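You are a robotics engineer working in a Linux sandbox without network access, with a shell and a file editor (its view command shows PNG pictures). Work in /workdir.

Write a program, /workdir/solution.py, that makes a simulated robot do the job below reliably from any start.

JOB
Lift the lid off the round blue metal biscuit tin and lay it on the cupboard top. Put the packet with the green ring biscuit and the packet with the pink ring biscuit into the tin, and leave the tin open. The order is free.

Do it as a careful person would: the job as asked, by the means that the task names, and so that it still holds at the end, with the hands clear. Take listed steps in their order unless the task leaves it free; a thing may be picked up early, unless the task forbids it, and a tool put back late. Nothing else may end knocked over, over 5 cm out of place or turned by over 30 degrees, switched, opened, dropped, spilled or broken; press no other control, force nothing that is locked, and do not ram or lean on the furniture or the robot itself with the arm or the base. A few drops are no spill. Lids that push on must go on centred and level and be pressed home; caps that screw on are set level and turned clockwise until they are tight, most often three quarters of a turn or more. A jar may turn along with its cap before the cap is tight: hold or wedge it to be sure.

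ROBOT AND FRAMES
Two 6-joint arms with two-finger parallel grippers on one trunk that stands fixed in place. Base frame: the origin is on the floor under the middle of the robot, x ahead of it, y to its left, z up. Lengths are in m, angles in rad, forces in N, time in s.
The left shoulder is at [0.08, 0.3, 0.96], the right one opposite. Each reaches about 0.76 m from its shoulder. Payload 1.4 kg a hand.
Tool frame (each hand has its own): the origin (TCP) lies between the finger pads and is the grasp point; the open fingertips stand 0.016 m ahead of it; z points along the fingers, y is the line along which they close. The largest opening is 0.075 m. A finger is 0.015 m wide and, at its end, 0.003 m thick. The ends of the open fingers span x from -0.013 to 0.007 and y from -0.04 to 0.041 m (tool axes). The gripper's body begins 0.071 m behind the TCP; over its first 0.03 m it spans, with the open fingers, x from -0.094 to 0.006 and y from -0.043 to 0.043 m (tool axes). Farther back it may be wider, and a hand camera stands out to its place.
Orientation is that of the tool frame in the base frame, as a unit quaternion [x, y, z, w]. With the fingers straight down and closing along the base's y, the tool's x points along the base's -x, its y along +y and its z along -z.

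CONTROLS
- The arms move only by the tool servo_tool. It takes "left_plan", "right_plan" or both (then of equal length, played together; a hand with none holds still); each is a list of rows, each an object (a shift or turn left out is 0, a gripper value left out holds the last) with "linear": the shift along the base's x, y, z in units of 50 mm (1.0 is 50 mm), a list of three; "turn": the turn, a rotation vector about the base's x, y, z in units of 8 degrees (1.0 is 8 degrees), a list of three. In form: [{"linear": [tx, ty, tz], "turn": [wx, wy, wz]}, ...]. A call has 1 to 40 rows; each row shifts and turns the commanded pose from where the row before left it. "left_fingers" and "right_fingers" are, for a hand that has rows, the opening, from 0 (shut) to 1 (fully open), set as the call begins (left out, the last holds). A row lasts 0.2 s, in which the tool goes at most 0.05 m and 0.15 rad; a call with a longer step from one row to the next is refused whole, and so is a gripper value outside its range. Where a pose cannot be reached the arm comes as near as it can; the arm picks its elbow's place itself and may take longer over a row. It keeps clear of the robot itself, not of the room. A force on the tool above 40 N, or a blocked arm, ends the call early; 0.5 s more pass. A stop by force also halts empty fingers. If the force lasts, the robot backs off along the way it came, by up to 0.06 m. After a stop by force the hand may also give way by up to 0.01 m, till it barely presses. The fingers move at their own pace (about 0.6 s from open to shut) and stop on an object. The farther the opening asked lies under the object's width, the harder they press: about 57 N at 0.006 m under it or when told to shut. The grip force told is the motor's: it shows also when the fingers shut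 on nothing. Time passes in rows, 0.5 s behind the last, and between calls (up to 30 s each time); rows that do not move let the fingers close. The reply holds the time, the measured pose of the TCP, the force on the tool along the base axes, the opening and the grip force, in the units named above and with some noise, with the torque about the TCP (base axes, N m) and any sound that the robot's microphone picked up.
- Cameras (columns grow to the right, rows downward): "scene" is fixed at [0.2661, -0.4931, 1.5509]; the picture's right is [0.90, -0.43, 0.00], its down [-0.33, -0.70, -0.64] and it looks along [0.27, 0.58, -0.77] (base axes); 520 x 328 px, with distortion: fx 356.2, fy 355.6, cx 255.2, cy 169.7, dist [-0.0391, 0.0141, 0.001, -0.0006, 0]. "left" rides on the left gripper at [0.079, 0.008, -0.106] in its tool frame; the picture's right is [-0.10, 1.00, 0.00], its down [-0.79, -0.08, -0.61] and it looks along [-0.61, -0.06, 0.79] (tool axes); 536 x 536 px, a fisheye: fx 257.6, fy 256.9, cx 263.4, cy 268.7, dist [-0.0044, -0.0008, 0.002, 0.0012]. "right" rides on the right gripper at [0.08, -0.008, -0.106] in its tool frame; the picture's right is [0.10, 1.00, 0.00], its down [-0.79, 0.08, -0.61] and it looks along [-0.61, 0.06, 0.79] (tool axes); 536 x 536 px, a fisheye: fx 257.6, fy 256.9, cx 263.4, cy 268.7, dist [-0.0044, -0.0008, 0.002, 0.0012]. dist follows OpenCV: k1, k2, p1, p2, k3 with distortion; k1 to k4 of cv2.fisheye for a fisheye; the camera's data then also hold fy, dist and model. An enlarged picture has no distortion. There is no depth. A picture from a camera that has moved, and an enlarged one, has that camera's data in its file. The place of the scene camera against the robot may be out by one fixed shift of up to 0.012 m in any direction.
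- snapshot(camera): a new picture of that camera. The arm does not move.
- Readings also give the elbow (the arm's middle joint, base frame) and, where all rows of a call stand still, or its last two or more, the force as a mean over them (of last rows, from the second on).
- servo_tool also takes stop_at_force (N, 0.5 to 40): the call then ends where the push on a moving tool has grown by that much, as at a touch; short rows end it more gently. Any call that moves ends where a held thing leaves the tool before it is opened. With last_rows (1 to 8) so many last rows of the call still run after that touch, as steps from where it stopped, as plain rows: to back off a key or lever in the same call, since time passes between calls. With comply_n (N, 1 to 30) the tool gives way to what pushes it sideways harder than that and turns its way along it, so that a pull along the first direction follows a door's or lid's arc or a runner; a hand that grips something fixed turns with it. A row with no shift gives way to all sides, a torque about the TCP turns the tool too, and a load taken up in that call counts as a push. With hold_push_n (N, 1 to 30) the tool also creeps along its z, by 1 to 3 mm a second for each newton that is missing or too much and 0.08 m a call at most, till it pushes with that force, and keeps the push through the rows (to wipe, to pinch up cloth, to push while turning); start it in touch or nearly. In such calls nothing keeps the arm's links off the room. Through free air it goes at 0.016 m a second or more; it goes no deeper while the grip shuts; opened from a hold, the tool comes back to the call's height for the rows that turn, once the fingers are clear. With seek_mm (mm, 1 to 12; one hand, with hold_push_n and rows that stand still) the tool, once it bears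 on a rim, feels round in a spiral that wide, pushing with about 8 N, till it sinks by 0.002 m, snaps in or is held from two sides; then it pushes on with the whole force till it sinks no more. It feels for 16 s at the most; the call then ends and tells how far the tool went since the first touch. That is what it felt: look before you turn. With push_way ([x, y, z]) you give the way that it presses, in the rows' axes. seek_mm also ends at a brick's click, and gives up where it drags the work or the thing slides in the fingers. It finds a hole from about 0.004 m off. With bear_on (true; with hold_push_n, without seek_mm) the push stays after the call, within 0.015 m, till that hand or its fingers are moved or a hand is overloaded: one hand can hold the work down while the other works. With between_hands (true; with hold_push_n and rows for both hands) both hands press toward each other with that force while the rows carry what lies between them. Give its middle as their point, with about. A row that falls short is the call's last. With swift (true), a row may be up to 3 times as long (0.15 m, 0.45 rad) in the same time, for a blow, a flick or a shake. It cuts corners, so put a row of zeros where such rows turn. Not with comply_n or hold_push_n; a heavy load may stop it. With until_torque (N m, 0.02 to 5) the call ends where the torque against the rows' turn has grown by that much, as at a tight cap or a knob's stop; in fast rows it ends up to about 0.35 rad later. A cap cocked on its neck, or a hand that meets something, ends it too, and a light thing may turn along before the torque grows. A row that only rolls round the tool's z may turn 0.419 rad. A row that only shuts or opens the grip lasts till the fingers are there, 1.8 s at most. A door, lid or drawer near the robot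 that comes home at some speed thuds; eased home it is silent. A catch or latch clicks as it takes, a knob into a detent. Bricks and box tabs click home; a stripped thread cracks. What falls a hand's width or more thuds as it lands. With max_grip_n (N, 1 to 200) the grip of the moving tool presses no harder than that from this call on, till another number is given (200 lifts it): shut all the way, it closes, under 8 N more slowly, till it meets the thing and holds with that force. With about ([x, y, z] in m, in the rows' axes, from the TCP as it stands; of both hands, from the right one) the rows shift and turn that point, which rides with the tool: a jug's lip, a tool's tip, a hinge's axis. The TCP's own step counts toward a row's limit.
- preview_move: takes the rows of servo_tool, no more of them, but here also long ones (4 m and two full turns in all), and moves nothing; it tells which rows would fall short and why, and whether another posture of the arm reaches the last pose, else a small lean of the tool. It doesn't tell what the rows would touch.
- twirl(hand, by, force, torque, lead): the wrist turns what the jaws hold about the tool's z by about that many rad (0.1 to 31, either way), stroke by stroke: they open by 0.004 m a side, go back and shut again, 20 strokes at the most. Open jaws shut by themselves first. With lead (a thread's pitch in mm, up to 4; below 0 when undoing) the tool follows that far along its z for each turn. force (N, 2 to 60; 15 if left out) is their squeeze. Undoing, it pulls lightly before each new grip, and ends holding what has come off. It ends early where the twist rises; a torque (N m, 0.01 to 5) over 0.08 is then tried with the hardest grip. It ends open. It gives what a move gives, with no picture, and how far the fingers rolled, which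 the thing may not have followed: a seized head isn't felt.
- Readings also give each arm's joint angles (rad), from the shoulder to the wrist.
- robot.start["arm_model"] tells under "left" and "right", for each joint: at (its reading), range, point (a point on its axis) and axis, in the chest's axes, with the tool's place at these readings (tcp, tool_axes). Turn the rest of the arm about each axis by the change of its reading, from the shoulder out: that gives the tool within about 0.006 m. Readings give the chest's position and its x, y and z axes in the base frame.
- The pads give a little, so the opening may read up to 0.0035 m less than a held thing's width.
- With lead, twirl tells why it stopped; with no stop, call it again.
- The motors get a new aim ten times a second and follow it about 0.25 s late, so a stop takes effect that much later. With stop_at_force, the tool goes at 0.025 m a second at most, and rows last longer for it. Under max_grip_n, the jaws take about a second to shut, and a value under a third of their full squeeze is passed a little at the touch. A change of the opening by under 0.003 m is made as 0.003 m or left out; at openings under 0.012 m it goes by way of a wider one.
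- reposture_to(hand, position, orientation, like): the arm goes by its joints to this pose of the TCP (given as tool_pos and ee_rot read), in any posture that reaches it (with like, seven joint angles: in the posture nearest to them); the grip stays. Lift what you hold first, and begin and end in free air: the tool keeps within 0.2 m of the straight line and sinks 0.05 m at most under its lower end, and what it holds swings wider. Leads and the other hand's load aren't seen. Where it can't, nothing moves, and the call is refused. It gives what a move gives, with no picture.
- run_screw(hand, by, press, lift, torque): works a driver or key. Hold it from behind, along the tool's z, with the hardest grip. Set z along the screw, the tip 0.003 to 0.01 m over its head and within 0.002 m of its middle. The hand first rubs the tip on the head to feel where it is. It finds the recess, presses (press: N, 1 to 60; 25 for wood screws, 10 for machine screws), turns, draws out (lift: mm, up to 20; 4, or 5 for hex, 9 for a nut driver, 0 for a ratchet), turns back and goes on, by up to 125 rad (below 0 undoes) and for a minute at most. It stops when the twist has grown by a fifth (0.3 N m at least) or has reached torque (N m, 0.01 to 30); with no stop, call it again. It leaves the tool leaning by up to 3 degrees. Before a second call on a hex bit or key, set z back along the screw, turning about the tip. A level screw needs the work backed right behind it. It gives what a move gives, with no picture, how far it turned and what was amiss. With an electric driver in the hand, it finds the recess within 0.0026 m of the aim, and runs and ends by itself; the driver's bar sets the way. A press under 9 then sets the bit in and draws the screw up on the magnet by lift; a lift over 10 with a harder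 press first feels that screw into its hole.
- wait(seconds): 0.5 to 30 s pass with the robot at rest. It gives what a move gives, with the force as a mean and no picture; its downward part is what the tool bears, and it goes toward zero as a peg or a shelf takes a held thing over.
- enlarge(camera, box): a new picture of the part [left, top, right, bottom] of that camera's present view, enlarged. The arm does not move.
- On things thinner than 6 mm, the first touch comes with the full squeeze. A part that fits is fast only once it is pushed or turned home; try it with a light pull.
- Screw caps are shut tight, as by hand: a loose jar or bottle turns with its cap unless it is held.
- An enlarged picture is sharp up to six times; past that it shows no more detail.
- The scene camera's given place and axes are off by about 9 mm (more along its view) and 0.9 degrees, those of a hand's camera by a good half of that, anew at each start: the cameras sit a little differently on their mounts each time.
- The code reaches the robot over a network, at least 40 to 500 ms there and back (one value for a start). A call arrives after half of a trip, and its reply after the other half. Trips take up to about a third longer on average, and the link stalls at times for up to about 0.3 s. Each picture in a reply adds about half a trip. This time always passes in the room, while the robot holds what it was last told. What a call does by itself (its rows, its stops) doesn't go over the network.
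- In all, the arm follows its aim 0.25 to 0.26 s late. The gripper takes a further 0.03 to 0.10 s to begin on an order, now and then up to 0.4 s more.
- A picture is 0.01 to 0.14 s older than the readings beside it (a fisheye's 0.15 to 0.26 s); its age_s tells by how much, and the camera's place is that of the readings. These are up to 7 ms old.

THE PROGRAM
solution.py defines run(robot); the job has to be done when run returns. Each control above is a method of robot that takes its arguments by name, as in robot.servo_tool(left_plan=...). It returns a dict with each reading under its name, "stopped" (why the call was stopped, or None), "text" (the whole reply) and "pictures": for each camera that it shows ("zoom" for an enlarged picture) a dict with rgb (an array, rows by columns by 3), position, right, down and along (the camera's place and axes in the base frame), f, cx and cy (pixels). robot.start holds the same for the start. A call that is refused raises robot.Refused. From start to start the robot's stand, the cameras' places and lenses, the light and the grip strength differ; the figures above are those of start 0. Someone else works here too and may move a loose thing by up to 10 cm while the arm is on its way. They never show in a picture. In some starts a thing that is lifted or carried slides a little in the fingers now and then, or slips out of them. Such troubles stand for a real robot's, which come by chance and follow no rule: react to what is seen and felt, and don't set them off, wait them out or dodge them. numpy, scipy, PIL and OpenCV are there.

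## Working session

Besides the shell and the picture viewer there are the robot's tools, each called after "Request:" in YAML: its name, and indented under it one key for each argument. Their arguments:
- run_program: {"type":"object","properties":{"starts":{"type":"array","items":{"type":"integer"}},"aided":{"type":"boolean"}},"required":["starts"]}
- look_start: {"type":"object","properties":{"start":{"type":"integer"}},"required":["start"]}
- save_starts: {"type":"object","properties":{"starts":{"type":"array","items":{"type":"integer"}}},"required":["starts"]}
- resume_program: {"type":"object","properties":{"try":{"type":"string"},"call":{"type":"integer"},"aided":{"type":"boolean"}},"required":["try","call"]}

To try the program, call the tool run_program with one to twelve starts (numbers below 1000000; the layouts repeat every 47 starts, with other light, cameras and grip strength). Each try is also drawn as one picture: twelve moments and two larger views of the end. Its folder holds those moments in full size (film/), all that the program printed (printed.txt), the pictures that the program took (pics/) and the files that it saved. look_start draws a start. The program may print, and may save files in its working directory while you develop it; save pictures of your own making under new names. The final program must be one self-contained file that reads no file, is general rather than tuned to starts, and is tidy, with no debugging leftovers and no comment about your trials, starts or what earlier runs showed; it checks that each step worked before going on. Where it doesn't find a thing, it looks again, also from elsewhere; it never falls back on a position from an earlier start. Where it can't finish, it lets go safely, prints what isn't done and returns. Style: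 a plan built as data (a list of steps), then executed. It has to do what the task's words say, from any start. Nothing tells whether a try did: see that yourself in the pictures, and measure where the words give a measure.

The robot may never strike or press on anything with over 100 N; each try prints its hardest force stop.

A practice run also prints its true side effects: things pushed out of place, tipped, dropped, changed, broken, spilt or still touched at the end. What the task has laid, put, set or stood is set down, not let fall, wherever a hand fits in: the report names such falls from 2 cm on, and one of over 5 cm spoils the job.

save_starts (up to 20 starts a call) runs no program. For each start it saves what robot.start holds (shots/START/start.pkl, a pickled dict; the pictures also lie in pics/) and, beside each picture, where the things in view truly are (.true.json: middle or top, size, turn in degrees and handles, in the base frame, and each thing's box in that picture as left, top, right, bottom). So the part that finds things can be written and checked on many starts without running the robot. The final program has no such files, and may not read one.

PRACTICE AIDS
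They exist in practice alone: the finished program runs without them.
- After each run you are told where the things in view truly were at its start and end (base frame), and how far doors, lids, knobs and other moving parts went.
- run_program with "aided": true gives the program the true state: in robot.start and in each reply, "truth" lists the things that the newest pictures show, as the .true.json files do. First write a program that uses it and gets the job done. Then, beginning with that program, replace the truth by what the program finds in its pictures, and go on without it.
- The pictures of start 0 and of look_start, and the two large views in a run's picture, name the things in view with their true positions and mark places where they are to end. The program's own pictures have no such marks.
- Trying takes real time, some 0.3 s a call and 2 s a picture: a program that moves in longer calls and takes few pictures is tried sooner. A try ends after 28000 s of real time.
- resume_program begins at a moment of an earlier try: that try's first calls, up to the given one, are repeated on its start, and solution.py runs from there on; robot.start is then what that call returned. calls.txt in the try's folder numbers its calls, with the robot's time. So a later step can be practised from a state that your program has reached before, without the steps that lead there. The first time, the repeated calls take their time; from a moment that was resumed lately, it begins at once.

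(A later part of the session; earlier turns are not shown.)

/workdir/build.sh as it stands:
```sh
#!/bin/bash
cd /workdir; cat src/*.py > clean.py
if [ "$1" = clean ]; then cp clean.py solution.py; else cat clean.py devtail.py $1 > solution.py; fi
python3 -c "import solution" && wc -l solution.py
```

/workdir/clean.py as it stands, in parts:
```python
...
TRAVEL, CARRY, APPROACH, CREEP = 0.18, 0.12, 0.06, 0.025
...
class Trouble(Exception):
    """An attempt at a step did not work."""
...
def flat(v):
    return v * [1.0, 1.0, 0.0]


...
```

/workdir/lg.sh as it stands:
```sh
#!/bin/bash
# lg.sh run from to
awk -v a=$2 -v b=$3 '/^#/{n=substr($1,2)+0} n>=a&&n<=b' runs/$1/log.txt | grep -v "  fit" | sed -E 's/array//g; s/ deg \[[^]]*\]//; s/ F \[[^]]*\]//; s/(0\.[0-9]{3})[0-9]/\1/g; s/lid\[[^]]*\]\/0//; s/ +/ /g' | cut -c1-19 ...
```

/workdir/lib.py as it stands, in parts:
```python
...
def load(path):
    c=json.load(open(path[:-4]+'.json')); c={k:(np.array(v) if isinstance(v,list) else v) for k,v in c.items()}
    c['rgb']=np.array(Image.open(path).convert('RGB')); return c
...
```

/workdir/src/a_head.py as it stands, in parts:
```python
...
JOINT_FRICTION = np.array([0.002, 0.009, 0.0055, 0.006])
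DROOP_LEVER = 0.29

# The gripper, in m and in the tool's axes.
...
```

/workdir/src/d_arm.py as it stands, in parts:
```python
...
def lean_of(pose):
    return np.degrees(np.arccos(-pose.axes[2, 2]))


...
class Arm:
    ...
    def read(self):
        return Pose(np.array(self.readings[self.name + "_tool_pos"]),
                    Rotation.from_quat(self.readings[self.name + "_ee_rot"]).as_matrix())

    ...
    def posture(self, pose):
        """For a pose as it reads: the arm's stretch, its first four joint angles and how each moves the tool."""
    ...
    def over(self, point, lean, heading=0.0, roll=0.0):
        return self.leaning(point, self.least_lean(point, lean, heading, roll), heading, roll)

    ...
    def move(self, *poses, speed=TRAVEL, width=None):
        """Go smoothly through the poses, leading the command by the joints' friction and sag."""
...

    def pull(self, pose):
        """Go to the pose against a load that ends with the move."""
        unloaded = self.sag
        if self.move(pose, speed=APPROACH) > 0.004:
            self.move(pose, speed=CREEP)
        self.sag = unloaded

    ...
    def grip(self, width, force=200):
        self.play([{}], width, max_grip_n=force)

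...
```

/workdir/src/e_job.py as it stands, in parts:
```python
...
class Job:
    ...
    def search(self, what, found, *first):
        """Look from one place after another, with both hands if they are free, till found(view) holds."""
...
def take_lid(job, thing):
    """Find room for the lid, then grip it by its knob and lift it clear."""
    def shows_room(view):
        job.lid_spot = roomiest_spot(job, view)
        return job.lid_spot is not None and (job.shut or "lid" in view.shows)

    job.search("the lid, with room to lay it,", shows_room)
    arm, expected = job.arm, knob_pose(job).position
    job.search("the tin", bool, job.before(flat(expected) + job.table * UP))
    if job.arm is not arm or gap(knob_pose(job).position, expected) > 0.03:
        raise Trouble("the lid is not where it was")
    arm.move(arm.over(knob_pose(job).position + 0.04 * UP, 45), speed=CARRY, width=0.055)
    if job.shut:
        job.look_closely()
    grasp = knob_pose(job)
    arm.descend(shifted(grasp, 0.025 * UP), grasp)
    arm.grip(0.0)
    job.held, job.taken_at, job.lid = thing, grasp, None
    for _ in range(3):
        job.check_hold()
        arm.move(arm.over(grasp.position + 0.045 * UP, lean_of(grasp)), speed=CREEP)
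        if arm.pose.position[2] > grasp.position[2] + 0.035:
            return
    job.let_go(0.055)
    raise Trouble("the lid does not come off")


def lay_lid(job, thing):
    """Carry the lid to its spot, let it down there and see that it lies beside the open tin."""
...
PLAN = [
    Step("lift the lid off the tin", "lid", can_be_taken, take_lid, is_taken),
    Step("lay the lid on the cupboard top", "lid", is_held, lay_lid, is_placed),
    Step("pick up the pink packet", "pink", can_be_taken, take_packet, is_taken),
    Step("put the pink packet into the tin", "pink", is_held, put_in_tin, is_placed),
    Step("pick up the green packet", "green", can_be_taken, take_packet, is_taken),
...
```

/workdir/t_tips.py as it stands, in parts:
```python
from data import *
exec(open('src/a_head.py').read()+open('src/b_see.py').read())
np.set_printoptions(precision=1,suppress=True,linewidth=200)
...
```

Request:
run_program:
  starts: [34,35,36,37,38,39,40,41,42,43,44,45]
  aided: true

```text
start 34: the program ran to its end; ended at 130 s after 61 calls; force stops 0; side effects: none; picture: runs/026_start34/film.png
truly, at the start (base frame, m): biscuit tin middle [0.68, 0.0, 0.842], turned 0.0 degrees; sample packet middle [0.57, 0.13, 0.809], turned 0.0 degrees; sample packet middle [0.535, 0.04, 0.809], turned 0.0 degrees; four-ring packet middle [0.6, -0.18, 0.807], turned 0.0 degrees; lid middle [0.68, 0.0, 0.888], turned 0.0 degrees
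truly, at the end (base frame, m): biscuit tin middle [0.674, 0.004, 0.842], turned 0.0 degrees; sample packet middle [0.687, 0.015, 0.815]; sample packet middle [0.651, -0.034, 0.814]; four-ring packet middle [0.6, -0.18, 0.807], turned 0.0 degrees; lid middle [0.681, 0.295, 0.817], turned 26.0 degrees
truly, parts that move: left stock cupboard door turns from 0 (shut) to 108 (open) degrees: 0 at the start, 0 to 0 on the way, 0 at the end; right stock cupboard door turns from 0 (shut) to 108 (open) degrees: 0 at the start, 0 to 0 on the way, 0 at the end

start 35: the program ran to its end; ended at 128 s after 62 calls; force stops 0; side effects: none; picture: runs/026_start35/film.png
truly, at the start (base frame, m): biscuit tin middle [0.68, 0.0, 0.842], turned 0.0 degrees; sample packet middle [0.57, 0.13, 0.809], turned 0.0 degrees; sample packet middle [0.535, 0.04, 0.809], turned 0.0 degrees; four-ring packet middle [0.6, -0.18, 0.807], turned 0.0 degrees; lid middle [0.68, 0.0, 0.888], turned 0.0 degrees
truly, at the end (base frame, m): biscuit tin middle [0.678, 0.004, 0.842], turned -2.0 degrees; sample packet middle [0.692, 0.018, 0.815]; sample packet middle [0.66, -0.037, 0.814]; four-ring packet middle [0.6, -0.18, 0.807], turned 0.0 degrees; lid middle [0.7, 0.29, 0.817], turned 24.0 degrees
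truly, parts that move: right stock cupboard door turns from 0 (shut) to 108 (open) degrees: 0 at the start, 0 to 0 on the way, 0 at the end; left stock cupboard door turns from 0 (shut) to 108 (open) degrees: 0 at the start, 0 to 0 on the way, 0 at the end

start 36: the program ran to its end; ended at 154 s after 64 calls; force stops 0; side effects: none; picture: runs/026_start36/film.png
truly, at the start (base frame, m): biscuit tin middle [0.68, 0.0, 0.842], turned 0.0 degrees; sample packet middle [0.57, 0.13, 0.809], turned 0.0 degrees; sample packet middle [0.535, 0.04, 0.809], turned 0.0 degrees; four-ring packet middle [0.6, -0.18, 0.807], turned 0.0 degrees; lid middle [0.68, 0.0, 0.888], turned 0.0 degrees
truly, at the end (base frame, m): biscuit tin middle [0.668, 0.009, 0.842], turned 0.0 degrees; sample packet middle [0.678, 0.012, 0.815]; sample packet middle [0.656, -0.039, 0.814]; four-ring packet middle [0.6, -0.18, 0.807], turned 0.0 degrees; lid middle [0.676, 0.306, 0.817], turned 25.0 degrees
truly, parts that move: left stock cupboard door turns from 0 (shut) to 108 (open) degrees: 0 at the start, 0 to 0 on the way, 0 at the end; right stock cupboard door turns from 0 (shut) to 108 (open) degrees: 0 at the start, 0 to 0 on the way, 0 at the end

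start 37: the program ran to its end; ended at 147 s after 65 calls; force stops 0; side effects: none; picture: runs/026_start37/film.png
truly, at the start (base frame, m): biscuit tin middle [0.68, 0.0, 0.842], turned 0.0 degrees; sample packet middle [0.57, 0.13, 0.809], turned 0.0 degrees; sample packet middle [0.535, 0.04, 0.809], turned 0.0 degrees; four-ring packet middle [0.6, -0.18, 0.807], turned 0.0 degrees; lid middle [0.68, 0.0, 0.888], turned 0.0 degrees
truly, at the end (base frame, m): biscuit tin middle [0.666, 0.01, 0.842], turned -1.0 degrees; sample packet middle [0.679, 0.026, 0.815]; sample packet middle [0.651, -0.032, 0.814]; four-ring packet middle [0.6, -0.18, 0.807], turned 0.0 degrees; lid middle [0.696, 0.294, 0.817], turned 25.0 degrees
truly, parts that move: right stock cupboard door turns from 0 (shut) to 108 (open) degrees: 0 at the start, 0 to 0 on the way, 0 at the end; left stock cupboard door turns from 0 (shut) to 108 (open) degrees: 0 at the start, 0 to 0 on the way, 0 at the end

start 38: the program ran to its end; ended at 142 s after 62 calls; force stops 0; side effects: none; picture: runs/026_start38/film.png
truly, at the start (base frame, m): biscuit tin middle [0.68, 0.0, 0.842], turned 0.0 degrees; sample packet middle [0.57, 0.13, 0.809], turned 0.0 degrees; sample packet middle [0.535, 0.04, 0.809], turned 0.0 degrees; four-ring packet middle [0.6, -0.18, 0.807], turned 0.0 degrees; lid middle [0.68, 0.0, 0.888], turned 0.0 degrees
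truly, at the end (base frame, m): biscuit tin middle [0.673, 0.006, 0.842], turned 0.0 degrees; sample packet middle [0.686, 0.017, 0.815]; sample packet middle [0.654, -0.038, 0.814]; four-ring packet middle [0.6, -0.18, 0.807], turned 0.0 degrees; lid middle [0.687, 0.301, 0.817], turned 26.0 degrees
truly, parts that move: left stock cupboard door turns from 0 (shut) to 108 (open) degrees: 0 at the start, 0 to 0 on the way, 0 at the end; right stock cupboard door turns from 0 (shut) to 108 (open) degrees: 0 at the start, 0 to 0 on the way, 0 at the end

start 39: the program ran to its end; ended at 155 s after 63 calls; force stops 0; side effects: none; picture: runs/026_start39/film.png
truly, at the start (base frame, m): biscuit tin middle [0.68, 0.0, 0.842], turned 0.0 degrees; sample packet middle [0.57, 0.13, 0.809], turned 0.0 degrees; sample packet middle [0.535, 0.04, 0.809], turned 0.0 degrees; four-ring packet middle [0.6, -0.18, 0.807], turned 0.0 degrees; lid middle [0.68, 0.0, 0.888], turned 0.0 degrees
truly, at the end (base frame, m): biscuit tin middle [0.671, 0.006, 0.842], turned -1.0 degrees; sample packet middle [0.689, 0.019, 0.815]; sample packet middle [0.651, -0.033, 0.814]; four-ring packet middle [0.6, -0.18, 0.807], turned 0.0 degrees; lid middle [0.688, 0.297, 0.817], turned 25.0 degrees
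truly, parts that move: left stock cupboard door turns from 0 (shut) to 108 (open) degrees: 0 at the start, 0 to 0 on the way, 0 at the end; right stock cupboard door turns from 0 (shut) to 108 (open) degrees: 0 at the start, 0 to 0 on the way, 0 at the end

start 40: the program ran to its end; ended at 177 s after 86 calls; force stops 0; side effects: none; picture: runs/026_start40/film.png
truly, at the start (base frame, m): biscuit tin middle [0.68, 0.0, 0.842], turned 0.0 degrees; sample packet middle [0.57, 0.13, 0.809], turned 0.0 degrees; sample packet middle [0.535, 0.04, 0.809], turned 0.0 degrees; four-ring packet middle [0.6, -0.18, 0.807], turned 0.0 degrees; lid middle [0.68, 0.0, 0.888], turned 0.0 degrees
truly, at the end (base frame, m): biscuit tin middle [0.68, -0.008, 0.842], turned -5.0 degrees; sample packet middle [0.696, 0.0, 0.815]; sample packet middle [0.658, -0.05, 0.814]; four-ring packet middle [0.6, -0.18, 0.807], turned 0.0 degrees; lid middle [0.682, 0.3, 0.817], turned 26.0 degrees
truly, parts that move: left stock cupboard door turns from 0 (shut) to 108 (open) degrees: 0 at the start, 0 to 0 on the way, 0 at the end; right stock cupboard door turns from 0 (shut) to 108 (open) degrees: 0 at the start, 0 to 0 on the way, 0 at the end
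Could not pick up the pink packet: the tin is not where it was

start 41: the program ran to its end; ended at 131 s after 62 calls; force stops 0; side effects: none; picture: runs/026_start41/film.png
truly, at the start (base frame, m): biscuit tin middle [0.68, 0.0, 0.842], turned 0.0 degrees; sample packet middle [0.57, 0.13, 0.809], turned 0.0 degrees; sample packet middle [0.535, 0.04, 0.809], turned 0.0 degrees; four-ring packet middle [0.6, -0.18, 0.807], turned 0.0 degrees; lid middle [0.68, 0.0, 0.888], turned 0.0 degrees
truly, at the end (base frame, m): biscuit tin middle [0.672, 0.007, 0.842], turned -1.0 degrees; sample packet middle [0.682, 0.015, 0.815]; sample packet middle [0.658, -0.037, 0.814]; four-ring packet middle [0.6, -0.18, 0.807], turned 0.0 degrees; lid middle [0.688, 0.3, 0.817], turned 25.0 degrees
truly, parts that move: left stock cupboard door turns from 0 (shut) to 108 (open) degrees: 0 at the start, 0 to 0 on the way, 0 at the end; right stock cupboard door turns from 0 (shut) to 108 (open) degrees: 0 at the start, 0 to 0 on the way, 0 at the end

start 42: the program ran to its end; ended at 143 s after 63 calls; force stops 0; side effects: none; picture: runs/026_start42/film.png
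truly, at the start (base frame, m): biscuit tin middle [0.68, 0.0, 0.842], turned 0.0 degrees; sample packet middle [0.57, 0.13, 0.809], turned 0.0 degrees; sample packet middle [0.535, 0.04, 0.809], turned 0.0 degrees; four-ring packet middle [0.6, -0.18, 0.807], turned 0.0 degrees; lid middle [0.68, 0.0, 0.888], turned 0.0 degrees
truly, at the end (base frame, m): biscuit tin middle [0.673, 0.005, 0.842], turned -1.0 degrees; sample packet middle [0.682, 0.014, 0.815]; sample packet middle [0.653, -0.035, 0.814]; four-ring packet middle [0.6, -0.18, 0.807], turned 0.0 degrees; lid middle [0.696, 0.296, 0.817], turned 25.0 degrees
truly, parts that move: left stock cupboard door turns from 0 (shut) to 108 (open) degrees: 0 at the start, 0 to 0 on the way, 0 at the end; right stock cupboard door turns from 0 (shut) to 108 (open) degrees: 0 at the start, 0 to 0 on the way, 0 at the end

start 43: the program ran to its end; ended at 133 s after 63 calls; force stops 0; side effects: none; picture: runs/026_start43/film.png
truly, at the start (base frame, m): biscuit tin middle [0.68, 0.0, 0.842], turned 0.0 degrees; sample packet middle [0.57, 0.13, 0.809], turned 0.0 degrees; sample packet middle [0.535, 0.04, 0.809], turned 0.0 degrees; four-ring packet middle [0.6, -0.18, 0.807], turned 0.0 degrees; lid middle [0.68, 0.0, 0.888], turned 0.0 degrees
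truly, at the end (base frame, m): biscuit tin middle [0.672, 0.005, 0.842], turned -1.0 degrees; sample packet middle [0.681, 0.016, 0.815]; sample packet middle [0.649, -0.035, 0.814]; four-ring packet middle [0.6, -0.18, 0.807], turned 0.0 degrees; lid middle [0.682, 0.304, 0.817], turned 26.0 degrees
truly, parts that move: left stock cupboard door turns from 0 (shut) to 108 (open) degrees: 0 at the start, 0 to 0 on the way, 0 at the end; right stock cupboard door turns from 0 (shut) to 108 (open) degrees: 0 at the start, 0 to 0 on the way, 0 at the end

start 44: the program ran to its end; ended at 176 s after 89 calls; force stops 0; side effects: none; picture: runs/026_start44/film.png
truly, at the start (base frame, m): biscuit tin middle [0.68, 0.0, 0.842], turned 0.0 degrees; sample packet middle [0.57, 0.13, 0.809], turned 0.0 degrees; sample packet middle [0.535, 0.04, 0.809], turned 0.0 degrees; four-ring packet middle [0.6, -0.18, 0.807], turned 0.0 degrees; lid middle [0.68, 0.0, 0.888], turned 0.0 degrees
truly, at the end (base frame, m): biscuit tin middle [0.691, 0.008, 0.842], turned 0.0 degrees; sample packet middle [0.709, 0.026, 0.815]; sample packet middle [0.675, -0.035, 0.814]; four-ring packet middle [0.6, -0.18, 0.807], turned 0.0 degrees; lid middle [0.696, 0.292, 0.817], turned 25.0 degrees
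truly, parts that move: right stock cupboard door turns from 0 (shut) to 108 (open) degrees: 0 at the start, 0 to 0 on the way, 0 at the end; left stock cupboard door turns from 0 (shut) to 108 (open) degrees: 0 at the start, 0 to 0 on the way, 0 at the end
Could not pick up the pink packet: the tin is not where it was

start 45: the program ran to its end; ended at 150 s after 64 calls; force stops 0; side effects: none; picture: runs/026_start45/film.png
truly, at the start (base frame, m): biscuit tin middle [0.68, 0.0, 0.842], turned 0.0 degrees; sample packet middle [0.57, 0.13, 0.809], turned 0.0 degrees; sample packet middle [0.535, 0.04, 0.809], turned 0.0 degrees; four-ring packet middle [0.6, -0.18, 0.807], turned 0.0 degrees; lid middle [0.68, 0.0, 0.888], turned 0.0 degrees
truly, at the end (base frame, m): biscuit tin middle [0.671, 0.01, 0.842], turned 0.0 degrees; sample packet middle [0.683, 0.017, 0.815]; sample packet middle [0.651, -0.038, 0.814]; four-ring packet middle [0.6, -0.18, 0.807], turned 0.0 degrees; lid middle [0.684, 0.299, 0.817], turned 26.0 degrees
truly, parts that move: left stock cupboard door turns from 0 (shut) to 108 (open) degrees: 0 at the start, 0 to 0 on the way, 0 at the end; right stock cupboard door turns from 0 (shut) to 108 (open) degrees: 0 at the start, 0 to 0 on the way, 0 at the end
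```

```bash
cd /workdir && cat > tinpath.py <<'E'
import sys,re,glob,numpy as np
for r in sorted(sum([glob.glob('runs/%s*_start*'%p) for p in sys.argv[1:]],[])):
    try: t=open(r+'/log.txt').read()
    except: continue
    P=[np.array(eval(l))[:2] for l in re.findall(r'bisc(\[[^]]*\])',t)]
    o=[P[0]]
    for p in P:
        if np.linalg.norm(p-o[-1])>0.0015: o.append(p)
    if max(np.linalg.norm(p-o[0]) for p in o)>0.02: print(r[5:],' '.join('(%d,%d)'%tuple(np.round((x-o[0])*1000)) for x in o[1:]))
E
python3 tinpath.py 01 024 026; python3 - <<'E'
import json,glob
o=[]
for n in range(47):
    f=glob.glob('/workdir/shots/%d/pics/*scene*.true.json'%n)[0]
    t=json.load(open(f)); t=t if isinstance(t,list) else t.get('things',t)
    o.append([x['centre'][1] for x in t if 'tin' in x['name']][0])
print(o)
E
for s in 026_start36 026_start37 026_start35; do ./lg.sh $s 9 19 | grep "^#" ; done
```

```text
015_start1 (-3,1) (48,-36)
018_start6 (-2,1) (41,-73) (38,-70) (36,-76)
019_start17 (-6,3) (63,-25) (15,0) (9,-2) (8,3)
019_start18 (-3,0) (36,-37) (32,-34) (30,-41)
019_start19 (-2,1) (58,-56) (43,-49) (40,-46) (35,-43) (31,-41) (27,-43)
019_start20 (-5,3) (84,-36) (3,4) (0,2) (-3,10)
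024_start22 (-4,1) (59,-10) (31,3) (29,6)
024_start24 (-6,2) (29,-72) (25,-70) (9,-63) (6,-64)
026_start40 (-5,3) (66,-19) (4,-14) (1,-16) (0,-8)
026_start44 (-2,1) (65,-60) (14,3) (12,3) (11,8)
[-0.05, 0.05, 0.0, -0.05, 0.05, 0.0, -0.05, 0.05, 0.0, -0.05, 0.05, 0.0, -0.05, 0.05, 0.0, -0.05, 0.05, 0.0, -0.05, 0.05, 0.0, -0.05, 0.05, 0.0, 0.05, 0.0, 0.05, 0.0, 0.05, 0.0, 0.05, 0.0, 0.0, 0.0, 0.0, 0.0, 0.0, 0.0, 0.0, 0.0, 0.0, 0.0, 0.0, 0.0, 0.0, 0.0, 0.0]
#10 t24 l take_lid/descend to [0.682 0.009 0.912] lean 58 err [1.4 0.5 6.2] w 0.055
#11 t26 l take_lid/descend to [0.682 0.009 0.904] lean 58 err [ 2.3 -0.3 -0.2] w 0.055
#12 t28 l take_lid/descend to [0.682 0.009 0.904] lean 58 err [ 1.9 -0.5 0.2] w 0.055
#13 grip (0.0,) {} w 0.019 56.1 at [0.683 0.008 0.904]
#14 t33 l take_lid to [0.682 0.009 0.949] lean 60 err [ -6.9 -0.1 -27.9] w 0.019
#15 t36 l take_lid to [0.682 0.009 0.949] lean 60 err [-2.6 -0.4 -2. ] w 0.019
#16 t44 l lay_lid to [0.677 0.307 0.947] lean 58 err [-0.4 -2. 2.6] w 0.019
#17 t47 l lay_lid to [0.677 0.307 0.859] lean 50 err [-2.2 -0.4 9.4] w 0.019
#18 grip (0.0,) {'force': 10} w 0.020 13.8 at [0.674 0.307 0.869]
#19 t50 l lay_lid/descend to [0.677 0.307 0.841] lean 50 err [ 2.4 -1.1 3.1] w 0.020
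#10 t21 l take_lid/descend to [0.687 0.001 0.915] lean 62 err [ 0.8 1. 10.9] w 0.055
#11 t24 l take_lid/descend to [0.687 0.001 0.907] lean 62 err [ 1.9 0.3 -1.3] w 0.055
#12 t25 l take_lid/descend to [0.687 0.001 0.907] lean 62 err [ 1.9 -0.2 -1.5] w 0.055
#13 grip (0.0,) {} w 0.019 60.1 at [ 0.688 -0.000 0.906]
#14 t30 l take_lid to [0.687 0.001 0.952] lean 63 err [ -7.1 -0.7 -29.6] w 0.019
#15 t33 l take_lid to [0.687 0.001 0.952] lean 63 err [ 0.6 0.6 11.4] w 0.019
#16 t40 l lay_lid to [0.699 0.292 0.964] lean 62 err [ -5.6 -1.6 -13.4] w 0.019
#17 t44 l lay_lid to [0.699 0.292 0.868] lean 50 err [-2. -0.3 5.3] w 0.019
#18 grip (0.0,) {'force': 10} w 0.020 13.2 at [0.697 0.291 0.873]
#19 t47 l lay_lid/descend to [0.699 0.292 0.844] lean 50 err [ 2.3 -1.1 6. ] w 0.020
#10 t22 l take_lid/descend to [ 0.677 -0.002 0.913] lean 55 err [-0.2 -0.2 -5.8] w 0.055
#11 t23 l take_lid/descend to [ 0.677 -0.002 0.905] lean 55 err [ 1.5 -0.2 1.6] w 0.055
#12 t24 l take_lid/descend to [ 0.677 -0.002 0.905] lean 55 err [-0.2 -0.3 1.6] w 0.055
#13 grip (0.0,) {} w 0.019 59.0 at [ 0.676 -0.002 0.906]
#14 t30 l take_lid to [ 0.677 -0.002 0.950] lean 56 err [-5.2 0.1 -9.5] w 0.019
#15 t36 l lay_lid to [0.697 0.295 0.940] lean 55 err [-1.7 -2.7 -3.8] w 0.019
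#16 t40 l lay_lid to [0.697 0.295 0.854] lean 50 err [-2.6 -1.7 0.9] w 0.019
#17 grip (0.0,) {'force': 10} w 0.020 12.6 at [0.696 0.293 0.855]
#18 t42 l lay_lid/descend to [0.697 0.295 0.842] lean 50 err [ 0.6 -0.1 2.1] w 0.020
#19 t43 l lay_lid/descend to [0.697 0.295 0.834] lean 50 err [2.3 0.5 4.8] w 0.020
```

```bash
cd /workdir && cat > liftstat.py <<'E'
import sys,re,glob,numpy as np
rows=[]
for r in sorted(sum([glob.glob('runs/%s*_start*'%p) for p in sys.argv[1:]],[])):
    L=open(r+'/log.txt').read().split('\n')
    i=next(i for i,l in enumerate(L) if 'grip (0.0,)' in l)
    f=lambda l:[np.array(x.split(),float) for x in re.findall(r'(?:err|deg) \[([^]]*)\]',l)]
    e,d=f(L[i+1]); lean=float(re.search(r'lean (\d+)',L[i+1])[1])
    P=lambda ls:np.array(eval(re.findall(r'bisc(\[[^]]*\])','\n'.join(ls))[0]))
    n=P(L[i:])-P(L)
    at=np.array(re.search(r'at \[([^]]*)\]',L[i])[1].split(),float)
    t=P(L); out=(t-[0.06,0.3,0])[:2]; out/=np.linalg.norm(out); B=np.array([out,[-out[1],out[0]]])
    rows.append(np.r_[lean,e,d[1],B@n[:2]*1000,B@(at-t)[:2]*1000,(at[2]-0.8)*1000, sum('take_lid to' in l for l in L[i:i+4])])
np.set_printoptions(precision=1,suppress=True,linewidth=200)
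R=np.array(rows); print('lean er el ez dpitch nudge_r nudge_l at_r at_l at_z nlift'); print(R[np.argsort(R[:,5])][::2]); print(R.mean(0),R.std(0))
E
python3 liftstat.py 024 025 026
```

```text
Traceback (most recent call last):
  File "/workdir/liftstat.py", line 7, in <module>
    e,d=f(L[i+1]); lean=float(re.search(r'lean (\d+)',L[i+1])[1])
    ^^^
ValueError: not enough values to unpack (expected 2, got 0)
```

```bash
cd /workdir && grep -h "HEARD\|STOPPED" runs/02[456]*/log.txt | sort | uniq -c | sort -rn | head; sed -i "s/read().split('\\\\n')/read().split('\\\\n'); L=[l for l in L if 'HEARD' not in l]/" liftstat.py; python3 liftstat.py 024 025 026
```

```text
     24    HEARD pop
lean er el ez dpitch nudge_r nudge_l at_r at_l at_z nlift
[[ 63.   -7.1  -0.7 -29.6   4.  -11.2   0.1   7.7   3.5 106.8   2. ]
 [ 60.   -6.9  -0.1 -27.9   3.9  -8.5   1.5  -0.5   9.  104.9   2. ]
 [ 54.   -4.5  -0.3 -24.3   2.4  -6.3  -0.4   0.8  -0.6 106.4   2. ]
 [ 63.   -6.2  -0.1 -25.9   3.6  -5.8   0.5   4.9   4.3 110.4   2. ]
 [ 58.   -7.6   0.1 -25.1   3.4  -4.5   0.1  -8.2  -1.  105.3   2. ]
 [ 66.   -4.2   0.7 -25.3   3.2  -4.1   1.1   3.2   2.4 104.8   2. ]
 [ 58.   -3.6  -1.3  -5.8   1.6  -4.   -0.8  -0.5  -5.7 106.9   1. ]
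 [ 58.   -6.   -0.2 -14.4   2.5  -4.    1.4   0.2  -0.4 107.    2. ]
 [ 57.   -4.   -0.1 -13.4   2.3  -2.2   0.   -1.1  -6.7 111.9   2. ]
 [ 60.   -6.   -0.  -19.7   3.1  -2.2   0.    0.5  -1.  107.9   2. ]
 [ 52.   -6.6   0.6  -4.8   2.   -1.9  -0.7  -3.7 -12.5 105.1   1. ]
 [ 58.   -5.    1.   -9.9   2.   -1.8  -0.9  -0.7  -3.6 105.7   1. ]]
[ 58.1  -5.7  -0.  -17.5   2.8  -4.5  -0.    0.1  -1.  106.5   1.7] [3.7 1.2 0.5 8.  0.7 2.6 0.7 3.8 5.9 2.1 0.5]
```

```bash
cd /workdir && python3 - <<'E'
s=open('src/e_job.py').read()
s=s.replace('''    job.held, job.taken_at, job.lid = thing, grasp, None
''','''    job.held, job.taken_at, job.lid = thing, grasp, None
    arm.brace()
''')
open('src/e_job.py','w').write(s)
s=open('src/d_arm.py').read()
s=s.replace('''    def pull(self, pose):''','''    def brace(self):
        """Lead the wrist by as much as it gives under the lid's weight."""
        self.sag = self.sag - WRIST_GIVE * self.posture(self.read())[2][3]

    def pull(self, pose):''')
open('src/d_arm.py','w').write(s)
s=open('src/a_head.py').read()
s=s.replace("DROOP_LEVER = 0.29\n","DROOP_LEVER, WRIST_GIVE = 0.29, 0.035\n")
open('src/a_head.py','w').write(s)
E
./build.sh; python3 -c "print([47*k+m for k,m in zip([101,222,333,444,555,666,777,888,999,1111,2222,3333],[0,3,6,9,12,15,18,1,4,7,10,13])])"
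```

```text
1089 solution.py
[4747, 10437, 15657, 20877, 26097, 31317, 36537, 41737, 46957, 52224, 104444, 156664]
```

Request:
run_program:
  starts: [4747,10437,15657,20877,26097,31317,36537,41737,46957,52224,104444,156664]
  aided: true

```text
start 4747: the program ran to its end; ended at 198 s after 76 calls; force stops 0; side effects: none; picture: runs/027_start4747/film.png
truly, at the start (base frame, m): biscuit tin middle [0.68, -0.05, 0.842], turned 0.0 degrees; sample packet middle [0.57, 0.08, 0.809], turned 0.0 degrees; sample packet middle [0.535, -0.01, 0.809], turned 0.0 degrees; four-ring packet middle [0.6, -0.23, 0.807], turned 0.0 degrees; lid middle [0.68, -0.05, 0.888], turned 0.0 degrees
truly, at the end (base frame, m): biscuit tin middle [0.713, -0.107, 0.842], turned 3.0 degrees; sample packet middle [0.723, -0.124, 0.814]; sample packet middle [0.697, -0.07, 0.815]; four-ring packet middle [0.6, -0.23, 0.807], turned 0.0 degrees; lid middle [0.688, 0.246, 0.817], turned 24.0 degrees
truly, parts that move: right stock cupboard door turns from 0 (shut) to 108 (open) degrees: 0 at the start, 0 to 0 on the way, 0 at the end; left stock cupboard door turns from 0 (shut) to 108 (open) degrees: 0 at the start, 0 to 0 on the way, 0 at the end
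Could not pick up the pink packet: the tin is not where it was

start 10437: the program ran to its end; ended at 155 s after 81 calls; force stops 0; side effects: none; picture: runs/027_start10437/film.png
truly, at the start (base frame, m): biscuit tin middle [0.68, -0.05, 0.842], turned 0.0 degrees; sample packet middle [0.57, 0.08, 0.809], turned 0.0 degrees; sample packet middle [0.535, -0.01, 0.809], turned 0.0 degrees; four-ring packet middle [0.6, -0.23, 0.807], turned 0.0 degrees; lid middle [0.68, -0.05, 0.888], turned 0.0 degrees
truly, at the end (base frame, m): biscuit tin middle [0.675, -0.054, 0.842], turned 0.0 degrees; sample packet middle [0.684, -0.075, 0.815]; sample packet middle [0.669, -0.007, 0.814]; four-ring packet middle [0.6, -0.23, 0.807], turned 0.0 degrees; lid middle [0.686, 0.249, 0.817], turned 25.0 degrees
truly, parts that move: left stock cupboard door turns from 0 (shut) to 108 (open) degrees: 0 at the start, 0 to 0 on the way, 0 at the end; right stock cupboard door turns from 0 (shut) to 108 (open) degrees: 0 at the start, 0 to 0 on the way, 0 at the end

start 15657: the program ran to its end; ended at 153 s after 69 calls; force stops 0; side effects: none; picture: runs/027_start15657/film.png
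truly, at the start (base frame, m): biscuit tin middle [0.68, -0.05, 0.842], turned 0.0 degrees; sample packet middle [0.57, 0.08, 0.809], turned 0.0 degrees; sample packet middle [0.535, -0.01, 0.809], turned 0.0 degrees; four-ring packet middle [0.6, -0.23, 0.807], turned 0.0 degrees; lid middle [0.68, -0.05, 0.888], turned 0.0 degrees
truly, at the end (base frame, m): biscuit tin middle [0.675, -0.053, 0.842], turned 0.0 degrees; sample packet middle [0.68, -0.07, 0.814]; sample packet middle [0.661, -0.011, 0.814]; four-ring packet middle [0.6, -0.23, 0.807], turned 0.0 degrees; lid middle [0.688, 0.248, 0.817], turned 24.0 degrees
truly, parts that move: left stock cupboard door turns from 0 (shut) to 108 (open) degrees: 0 at the start, 0 to 0 on the way, 0 at the end; right stock cupboard door turns from 0 (shut) to 108 (open) degrees: 0 at the start, 0 to 0 on the way, 0 at the end

start 20877: the program ran to its end; ended at 148 s after 69 calls; force stops 0; side effects: none; picture: runs/027_start20877/film.png
truly, at the start (base frame, m): biscuit tin middle [0.68, -0.05, 0.842], turned 0.0 degrees; sample packet middle [0.57, 0.08, 0.809], turned 0.0 degrees; sample packet middle [0.535, -0.01, 0.809], turned 0.0 degrees; four-ring packet middle [0.6, -0.23, 0.807], turned 0.0 degrees; lid middle [0.68, -0.05, 0.888], turned 0.0 degrees
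truly, at the end (base frame, m): biscuit tin middle [0.676, -0.053, 0.842], turned 0.0 degrees; sample packet middle [0.673, -0.07, 0.814]; sample packet middle [0.658, -0.011, 0.814]; four-ring packet middle [0.6, -0.23, 0.807], turned 0.0 degrees; lid middle [0.677, 0.251, 0.817], turned 25.0 degrees
truly, parts that move: left stock cupboard door turns from 0 (shut) to 108 (open) degrees: 0 at the start, 0 to 0 on the way, 0 at the end; right stock cupboard door turns from 0 (shut) to 108 (open) degrees: 0 at the start, 0 to 0 on the way, 0 at the end

start 26097: the program ran to its end; ended at 178 s after 74 calls; force stops 0; side effects: none; picture: runs/027_start26097/film.png
truly, at the start (base frame, m): biscuit tin middle [0.68, -0.05, 0.842], turned 0.0 degrees; sample packet middle [0.57, 0.08, 0.809], turned 0.0 degrees; sample packet middle [0.535, -0.01, 0.809], turned 0.0 degrees; four-ring packet middle [0.6, -0.23, 0.807], turned 0.0 degrees; lid middle [0.68, -0.05, 0.888], turned 0.0 degrees
truly, at the end (base frame, m): biscuit tin middle [0.675, -0.053, 0.842], turned 0.0 degrees; sample packet middle [0.681, -0.067, 0.817]; sample packet middle [0.665, -0.018, 0.814]; four-ring packet middle [0.6, -0.23, 0.807], turned 0.0 degrees; lid middle [0.683, 0.256, 0.817], turned 25.0 degrees
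truly, parts that move: left stock cupboard door turns from 0 (shut) to 108 (open) degrees: 0 at the start, 0 to 0 on the way, 0 at the end; right stock cupboard door turns from 0 (shut) to 108 (open) degrees: 0 at the start, 0 to 0 on the way, 0 at the end

start 31317: the program ran to its end; ended at 171 s after 70 calls; force stops 0; side effects: none; picture: runs/027_start31317/film.png
truly, at the start (base frame, m): biscuit tin middle [0.68, -0.05, 0.842], turned 0.0 degrees; sample packet middle [0.57, 0.08, 0.809], turned 0.0 degrees; sample packet middle [0.535, -0.01, 0.809], turned 0.0 degrees; four-ring packet middle [0.6, -0.23, 0.807], turned 0.0 degrees; lid middle [0.68, -0.05, 0.888], turned 0.0 degrees
truly, at the end (base frame, m): biscuit tin middle [0.678, -0.053, 0.842], turned 0.0 degrees; sample packet middle [0.692, -0.071, 0.814]; sample packet middle [0.672, -0.007, 0.815]; four-ring packet middle [0.6, -0.23, 0.807], turned 0.0 degrees; lid middle [0.666, 0.251, 0.817], turned 26.0 degrees
truly, parts that move: left stock cupboard door turns from 0 (shut) to 108 (open) degrees: 0 at the start, 0 to 0 on the way, 0 at the end; right stock cupboard door turns from 0 (shut) to 108 (open) degrees: 0 at the start, 0 to 0 on the way, 0 at the end

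start 36537: the program ran to its end; ended at 168 s after 75 calls; force stops 0; side effects: none; picture: runs/027_start36537/film.png
truly, at the start (base frame, m): biscuit tin middle [0.68, -0.05, 0.842], turned 0.0 degrees; sample packet middle [0.57, 0.08, 0.809], turned 0.0 degrees; sample packet middle [0.535, -0.01, 0.809], turned 0.0 degrees; four-ring packet middle [0.6, -0.23, 0.807], turned 0.0 degrees; lid middle [0.68, -0.05, 0.888], turned 0.0 degrees
truly, at the end (base frame, m): biscuit tin middle [0.675, -0.054, 0.842], turned -1.0 degrees; sample packet middle [0.676, -0.07, 0.815]; sample packet middle [0.663, -0.011, 0.815]; four-ring packet middle [0.6, -0.23, 0.807], turned 0.0 degrees; lid middle [0.691, 0.249, 0.817], turned 24.0 degrees
truly, parts that move: left stock cupboard door turns from 0 (shut) to 108 (open) degrees: 0 at the start, 0 to 0 on the way, 0 at the end; right stock cupboard door turns from 0 (shut) to 108 (open) degrees: 0 at the start, 0 to 0 on the way, 0 at the end

start 41737: the program ran to its end; ended at 128 s after 63 calls; force stops 0; side effects: none; picture: runs/027_start41737/film.png
truly, at the start (base frame, m): biscuit tin middle [0.68, 0.05, 0.842], turned 0.0 degrees; sample packet middle [0.57, 0.18, 0.809], turned 0.0 degrees; sample packet middle [0.535, 0.09, 0.809], turned 0.0 degrees; four-ring packet middle [0.6, -0.13, 0.807], turned 0.0 degrees; lid middle [0.68, 0.05, 0.888], turned 0.0 degrees
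truly, at the end (base frame, m): biscuit tin middle [0.678, 0.054, 0.842], turned 0.0 degrees; sample packet middle [0.688, 0.06, 0.816]; sample packet middle [0.663, 0.013, 0.814]; four-ring packet middle [0.6, -0.13, 0.807], turned 0.0 degrees; lid middle [0.695, 0.345, 0.817], turned 26.0 degrees
truly, parts that move: left stock cupboard door turns from 0 (shut) to 108 (open) degrees: 0 at the start, 0 to 0 on the way, 0 at the end; right stock cupboard door turns from 0 (shut) to 108 (open) degrees: 0 at the start, 0 to 0 on the way, 0 at the end

start 46957: the program ran to its end; ended at 135 s after 62 calls; force stops 0; side effects: none; picture: runs/027_start46957/film.png
truly, at the start (base frame, m): biscuit tin middle [0.68, 0.05, 0.842], turned 0.0 degrees; sample packet middle [0.57, 0.18, 0.809], turned 0.0 degrees; sample packet middle [0.535, 0.09, 0.809], turned 0.0 degrees; four-ring packet middle [0.6, -0.13, 0.807], turned 0.0 degrees; lid middle [0.68, 0.05, 0.888], turned 0.0 degrees
truly, at the end (base frame, m): biscuit tin middle [0.676, 0.055, 0.842], turned -1.0 degrees; sample packet middle [0.683, 0.068, 0.815]; sample packet middle [0.671, 0.01, 0.814]; four-ring packet middle [0.6, -0.13, 0.807], turned 0.0 degrees; lid middle [0.695, 0.344, 0.817], turned 26.0 degrees
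truly, parts that move: left stock cupboard door turns from 0 (shut) to 108 (open) degrees: 0 at the start, 0 to 0 on the way, 0 at the end; right stock cupboard door turns from 0 (shut) to 108 (open) degrees: 0 at the start, 0 to 0 on the way, 0 at the end

start 52224: the program ran to its end; ended at 120 s after 62 calls; force stops 0; side effects: none; picture: runs/027_start52224/film.png
truly, at the start (base frame, m): biscuit tin middle [0.68, 0.05, 0.842], turned 0.0 degrees; sample packet middle [0.57, 0.18, 0.809], turned 0.0 degrees; sample packet middle [0.535, 0.09, 0.809], turned 0.0 degrees; four-ring packet middle [0.6, -0.13, 0.807], turned 0.0 degrees; lid middle [0.68, 0.05, 0.888], turned 0.0 degrees
truly, at the end (base frame, m): biscuit tin middle [0.677, 0.053, 0.842], turned -1.0 degrees; sample packet middle [0.691, 0.063, 0.815]; sample packet middle [0.661, 0.015, 0.814]; four-ring packet middle [0.6, -0.13, 0.807], turned 0.0 degrees; lid middle [0.694, 0.339, 0.817], turned 26.0 degrees
truly, parts that move: left stock cupboard door turns from 0 (shut) to 108 (open) degrees: 0 at the start, 0 to 0 on the way, 0 at the end; right stock cupboard door turns from 0 (shut) to 108 (open) degrees: 0 at the start, 0 to 0 on the way, 0 at the end

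start 104444: the program ran to its end; ended at 149 s after 63 calls; force stops 0; side effects: none; picture: runs/027_start104444/film.png
truly, at the start (base frame, m): biscuit tin middle [0.68, 0.05, 0.842], turned 0.0 degrees; sample packet middle [0.57, 0.18, 0.809], turned 0.0 degrees; sample packet middle [0.535, 0.09, 0.809], turned 0.0 degrees; four-ring packet middle [0.6, -0.13, 0.807], turned 0.0 degrees; lid middle [0.68, 0.05, 0.888], turned 0.0 degrees
truly, at the end (base frame, m): biscuit tin middle [0.684, 0.001, 0.842], turned -1.0 degrees; sample packet middle [0.695, 0.011, 0.815]; sample packet middle [0.679, -0.046, 0.814]; four-ring packet middle [0.6, -0.13, 0.807], turned 0.0 degrees; lid middle [0.691, 0.342, 0.817], turned 26.0 degrees
truly, parts that move: left stock cupboard door turns from 0 (shut) to 108 (open) degrees: 0 at the start, 0 to 0 on the way, 0 at the end; right stock cupboard door turns from 0 (shut) to 108 (open) degrees: 0 at the start, 0 to 0 on the way, 0 at the end

start 156664: the program ran to its end; ended at 130 s after 64 calls; force stops 0; side effects: none; picture: runs/027_start156664/film.png
truly, at the start (base frame, m): biscuit tin middle [0.68, 0.05, 0.842], turned 0.0 degrees; sample packet middle [0.57, 0.18, 0.809], turned 0.0 degrees; sample packet middle [0.535, 0.09, 0.809], turned 0.0 degrees; four-ring packet middle [0.6, -0.13, 0.807], turned 0.0 degrees; lid middle [0.68, 0.05, 0.888], turned 0.0 degrees
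truly, at the end (base frame, m): biscuit tin middle [0.676, 0.053, 0.842], turned 0.0 degrees; sample packet middle [0.688, 0.054, 0.814]; sample packet middle [0.648, 0.014, 0.814]; four-ring packet middle [0.6, -0.13, 0.807], turned 0.0 degrees; lid middle [0.696, 0.341, 0.817], turned 26.0 degrees
truly, parts that move: left stock cupboard door turns from 0 (shut) to 108 (open) degrees: 0 at the start, 0 to 0 on the way, 0 at the end; right stock cupboard door turns from 0 (shut) to 108 (open) degrees: 0 at the start, 0 to 0 on the way, 0 at the end
```

```bash
cd /workdir && python3 liftstat.py 027 | tail -1; python3 tinpath.py 027; cat > sumlog.py <<'E'
import sys,re,glob,itertools
# compact sequence of what each try did
for r in sorted(sum([glob.glob('runs/%s*'%p) for p in sys.argv[1:]],[])):
    seq=[]
    for l in open(r+'/log.txt'):
        m=re.match(r'#\d+ t\d+ (\w) (\S+) to',l)
        if m:
            w=m[2]; k=next((v for n,v in (('draw_tin','D'),('put_back','B'),('recover','R'),('shows_held','H'),('search','s'),('take_lid','L'),('lay_lid','Y'),('take_packet/use',''),('use/',''),('take_packet','P'),('put_in_tin','T')) if n in w),'')
            if k=='s' or (k and (not seq or seq[-1]!=k+m[1])): seq.append(k if k=='s' else k+m[1])
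        elif 'LOOK' in l and 'NONE' in l: seq.append('?')
    print(r[5:],' '.join(seq), '| lowsup', [x for x in re.findall(r'rough\w+ (\S+)',open(r+'/log.txt').read())])
E
python3 sumlog.py 026 027
```

```text
[ 59.7  -0.9   0.5 -11.    0.9  -0.3  -0.3  -1.2  -1.  105.4   1.6] [5.9 1.2 0.7 8.5 0.8 0.6 0.7 1.8 3.3 2.  0.5]
027_start104444 (7,-52) (5,-54) (4,-49)
027_start4747 (37,-54) (35,-52) (33,-57)
026_start34 s s Ll Yl s s Pl s Tl s s Pl s Tl s | lowsup []
026_start35 s s Ll Yl s s Pl s Tl s s Pl s Tl s | lowsup []
026_start36 s s Ll Yl s s Pl s Tl s s Pl s Tl s | lowsup []
026_start37 s s Ll Yl s s Pl s Tl s s Pl s Tl s | lowsup []
026_start38 s s Ll Yl s s Pl s Tl s s Pl s Tl s | lowsup []
026_start39 s s Ll Yl s s Pl s Tl s s Pl s Tl s | lowsup []
026_start40 s s Ll Yl s s Pl Rl s Dl s Pl s Tl s s Pl s Tl Hl Tl s | lowsup ['0.120']
026_start41 s s Ll Yl s s Pl s Tl s s Pl s Tl s | lowsup []
026_start42 s s Ll Yl s s Pl s Tl s s Pl s Tl s | lowsup []
026_start43 s s Ll Yl s s Pl s Tl s s Pl s Tl s | lowsup []
026_start44 s s Ll Yl s s Pl Rl s Dl s Pl s Tl s s Pl s Tl s | lowsup []
026_start45 s s Ll Yl s s Pl s Tl s s Pl s Tl s | lowsup []
027_start10437 s s Ll Yl s s s Pr s Tr s s Pr Hr s Tr s | lowsup ['0.114']
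027_start104444 s s Ll Yl s s Pl s Tl s s Pl s Tl s | lowsup []
027_start15657 s s Ll Yl s s s Pr s Tr s s Pr s Tr s | lowsup []
027_start156664 s s Ll Yl s s Pl s Tl s s Pl s Tl s | lowsup []
027_start20877 s s Ll Yl s s s Pr s Tr s s Pr s Tr s | lowsup []
027_start26097 s s Ll Yl s s s Pr s Tr s s Pr s Tr s | lowsup []
027_start31317 s s Ll Yl s s s Pr s Tr s s Pr s Tr s | lowsup []
027_start36537 s s Ll Yl s s s Pr s Tr s s Pr s Tr s | lowsup []
027_start41737 s s Ll Yl s s Pl s Tl s s Pl s Tl s | lowsup []
027_start46957 s s Ll Yl s s Pl s Tl s s Pl s Tl s | lowsup []
027_start4747 s s Ll Yl s s s Pr Rr s Pr s Tr s s Pr s Tr s | lowsup []
027_start52224 s s Ll Yl s s Pl s Tl s s Pl s Tl s | lowsup []
```

```bash
cd /workdir && cat > x3.py <<'E'

import random
_done = set()
def _lay(job, thing):
    arm = job.arm
    if thing not in _done:
        _done.add(thing)
        k = int(round(abs(arm.home.position[1]) * 1e4 + arm.home.position[0] * 1e4 + arm.home.position[2] * 3e4))
        f = random.Random(k).uniform(0, 0.75)
        p = arm.pose
        arm.move(arm.over(p.position + f * flat(job.lid_spot - p.position), lean_of(job.taken_at)), speed=CARRY)
        arm.grip(0.04); arm.grip(0.0)
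        print('slip %.2f' % f, [(t['centre'], t.get('tilt')) for t in arm.robot.snapshot(camera='scene')['truth'] if t['name'][:3] == 'lid'])
        raise Trouble('slip')
    lay_lid(job, thing)
PLAN[1] = PLAN[1]._replace(act=_lay)
del PLAN[2:]
ATTEMPTS = 2
E
./build.sh x3.py
```

```text
1107 solution.py
```

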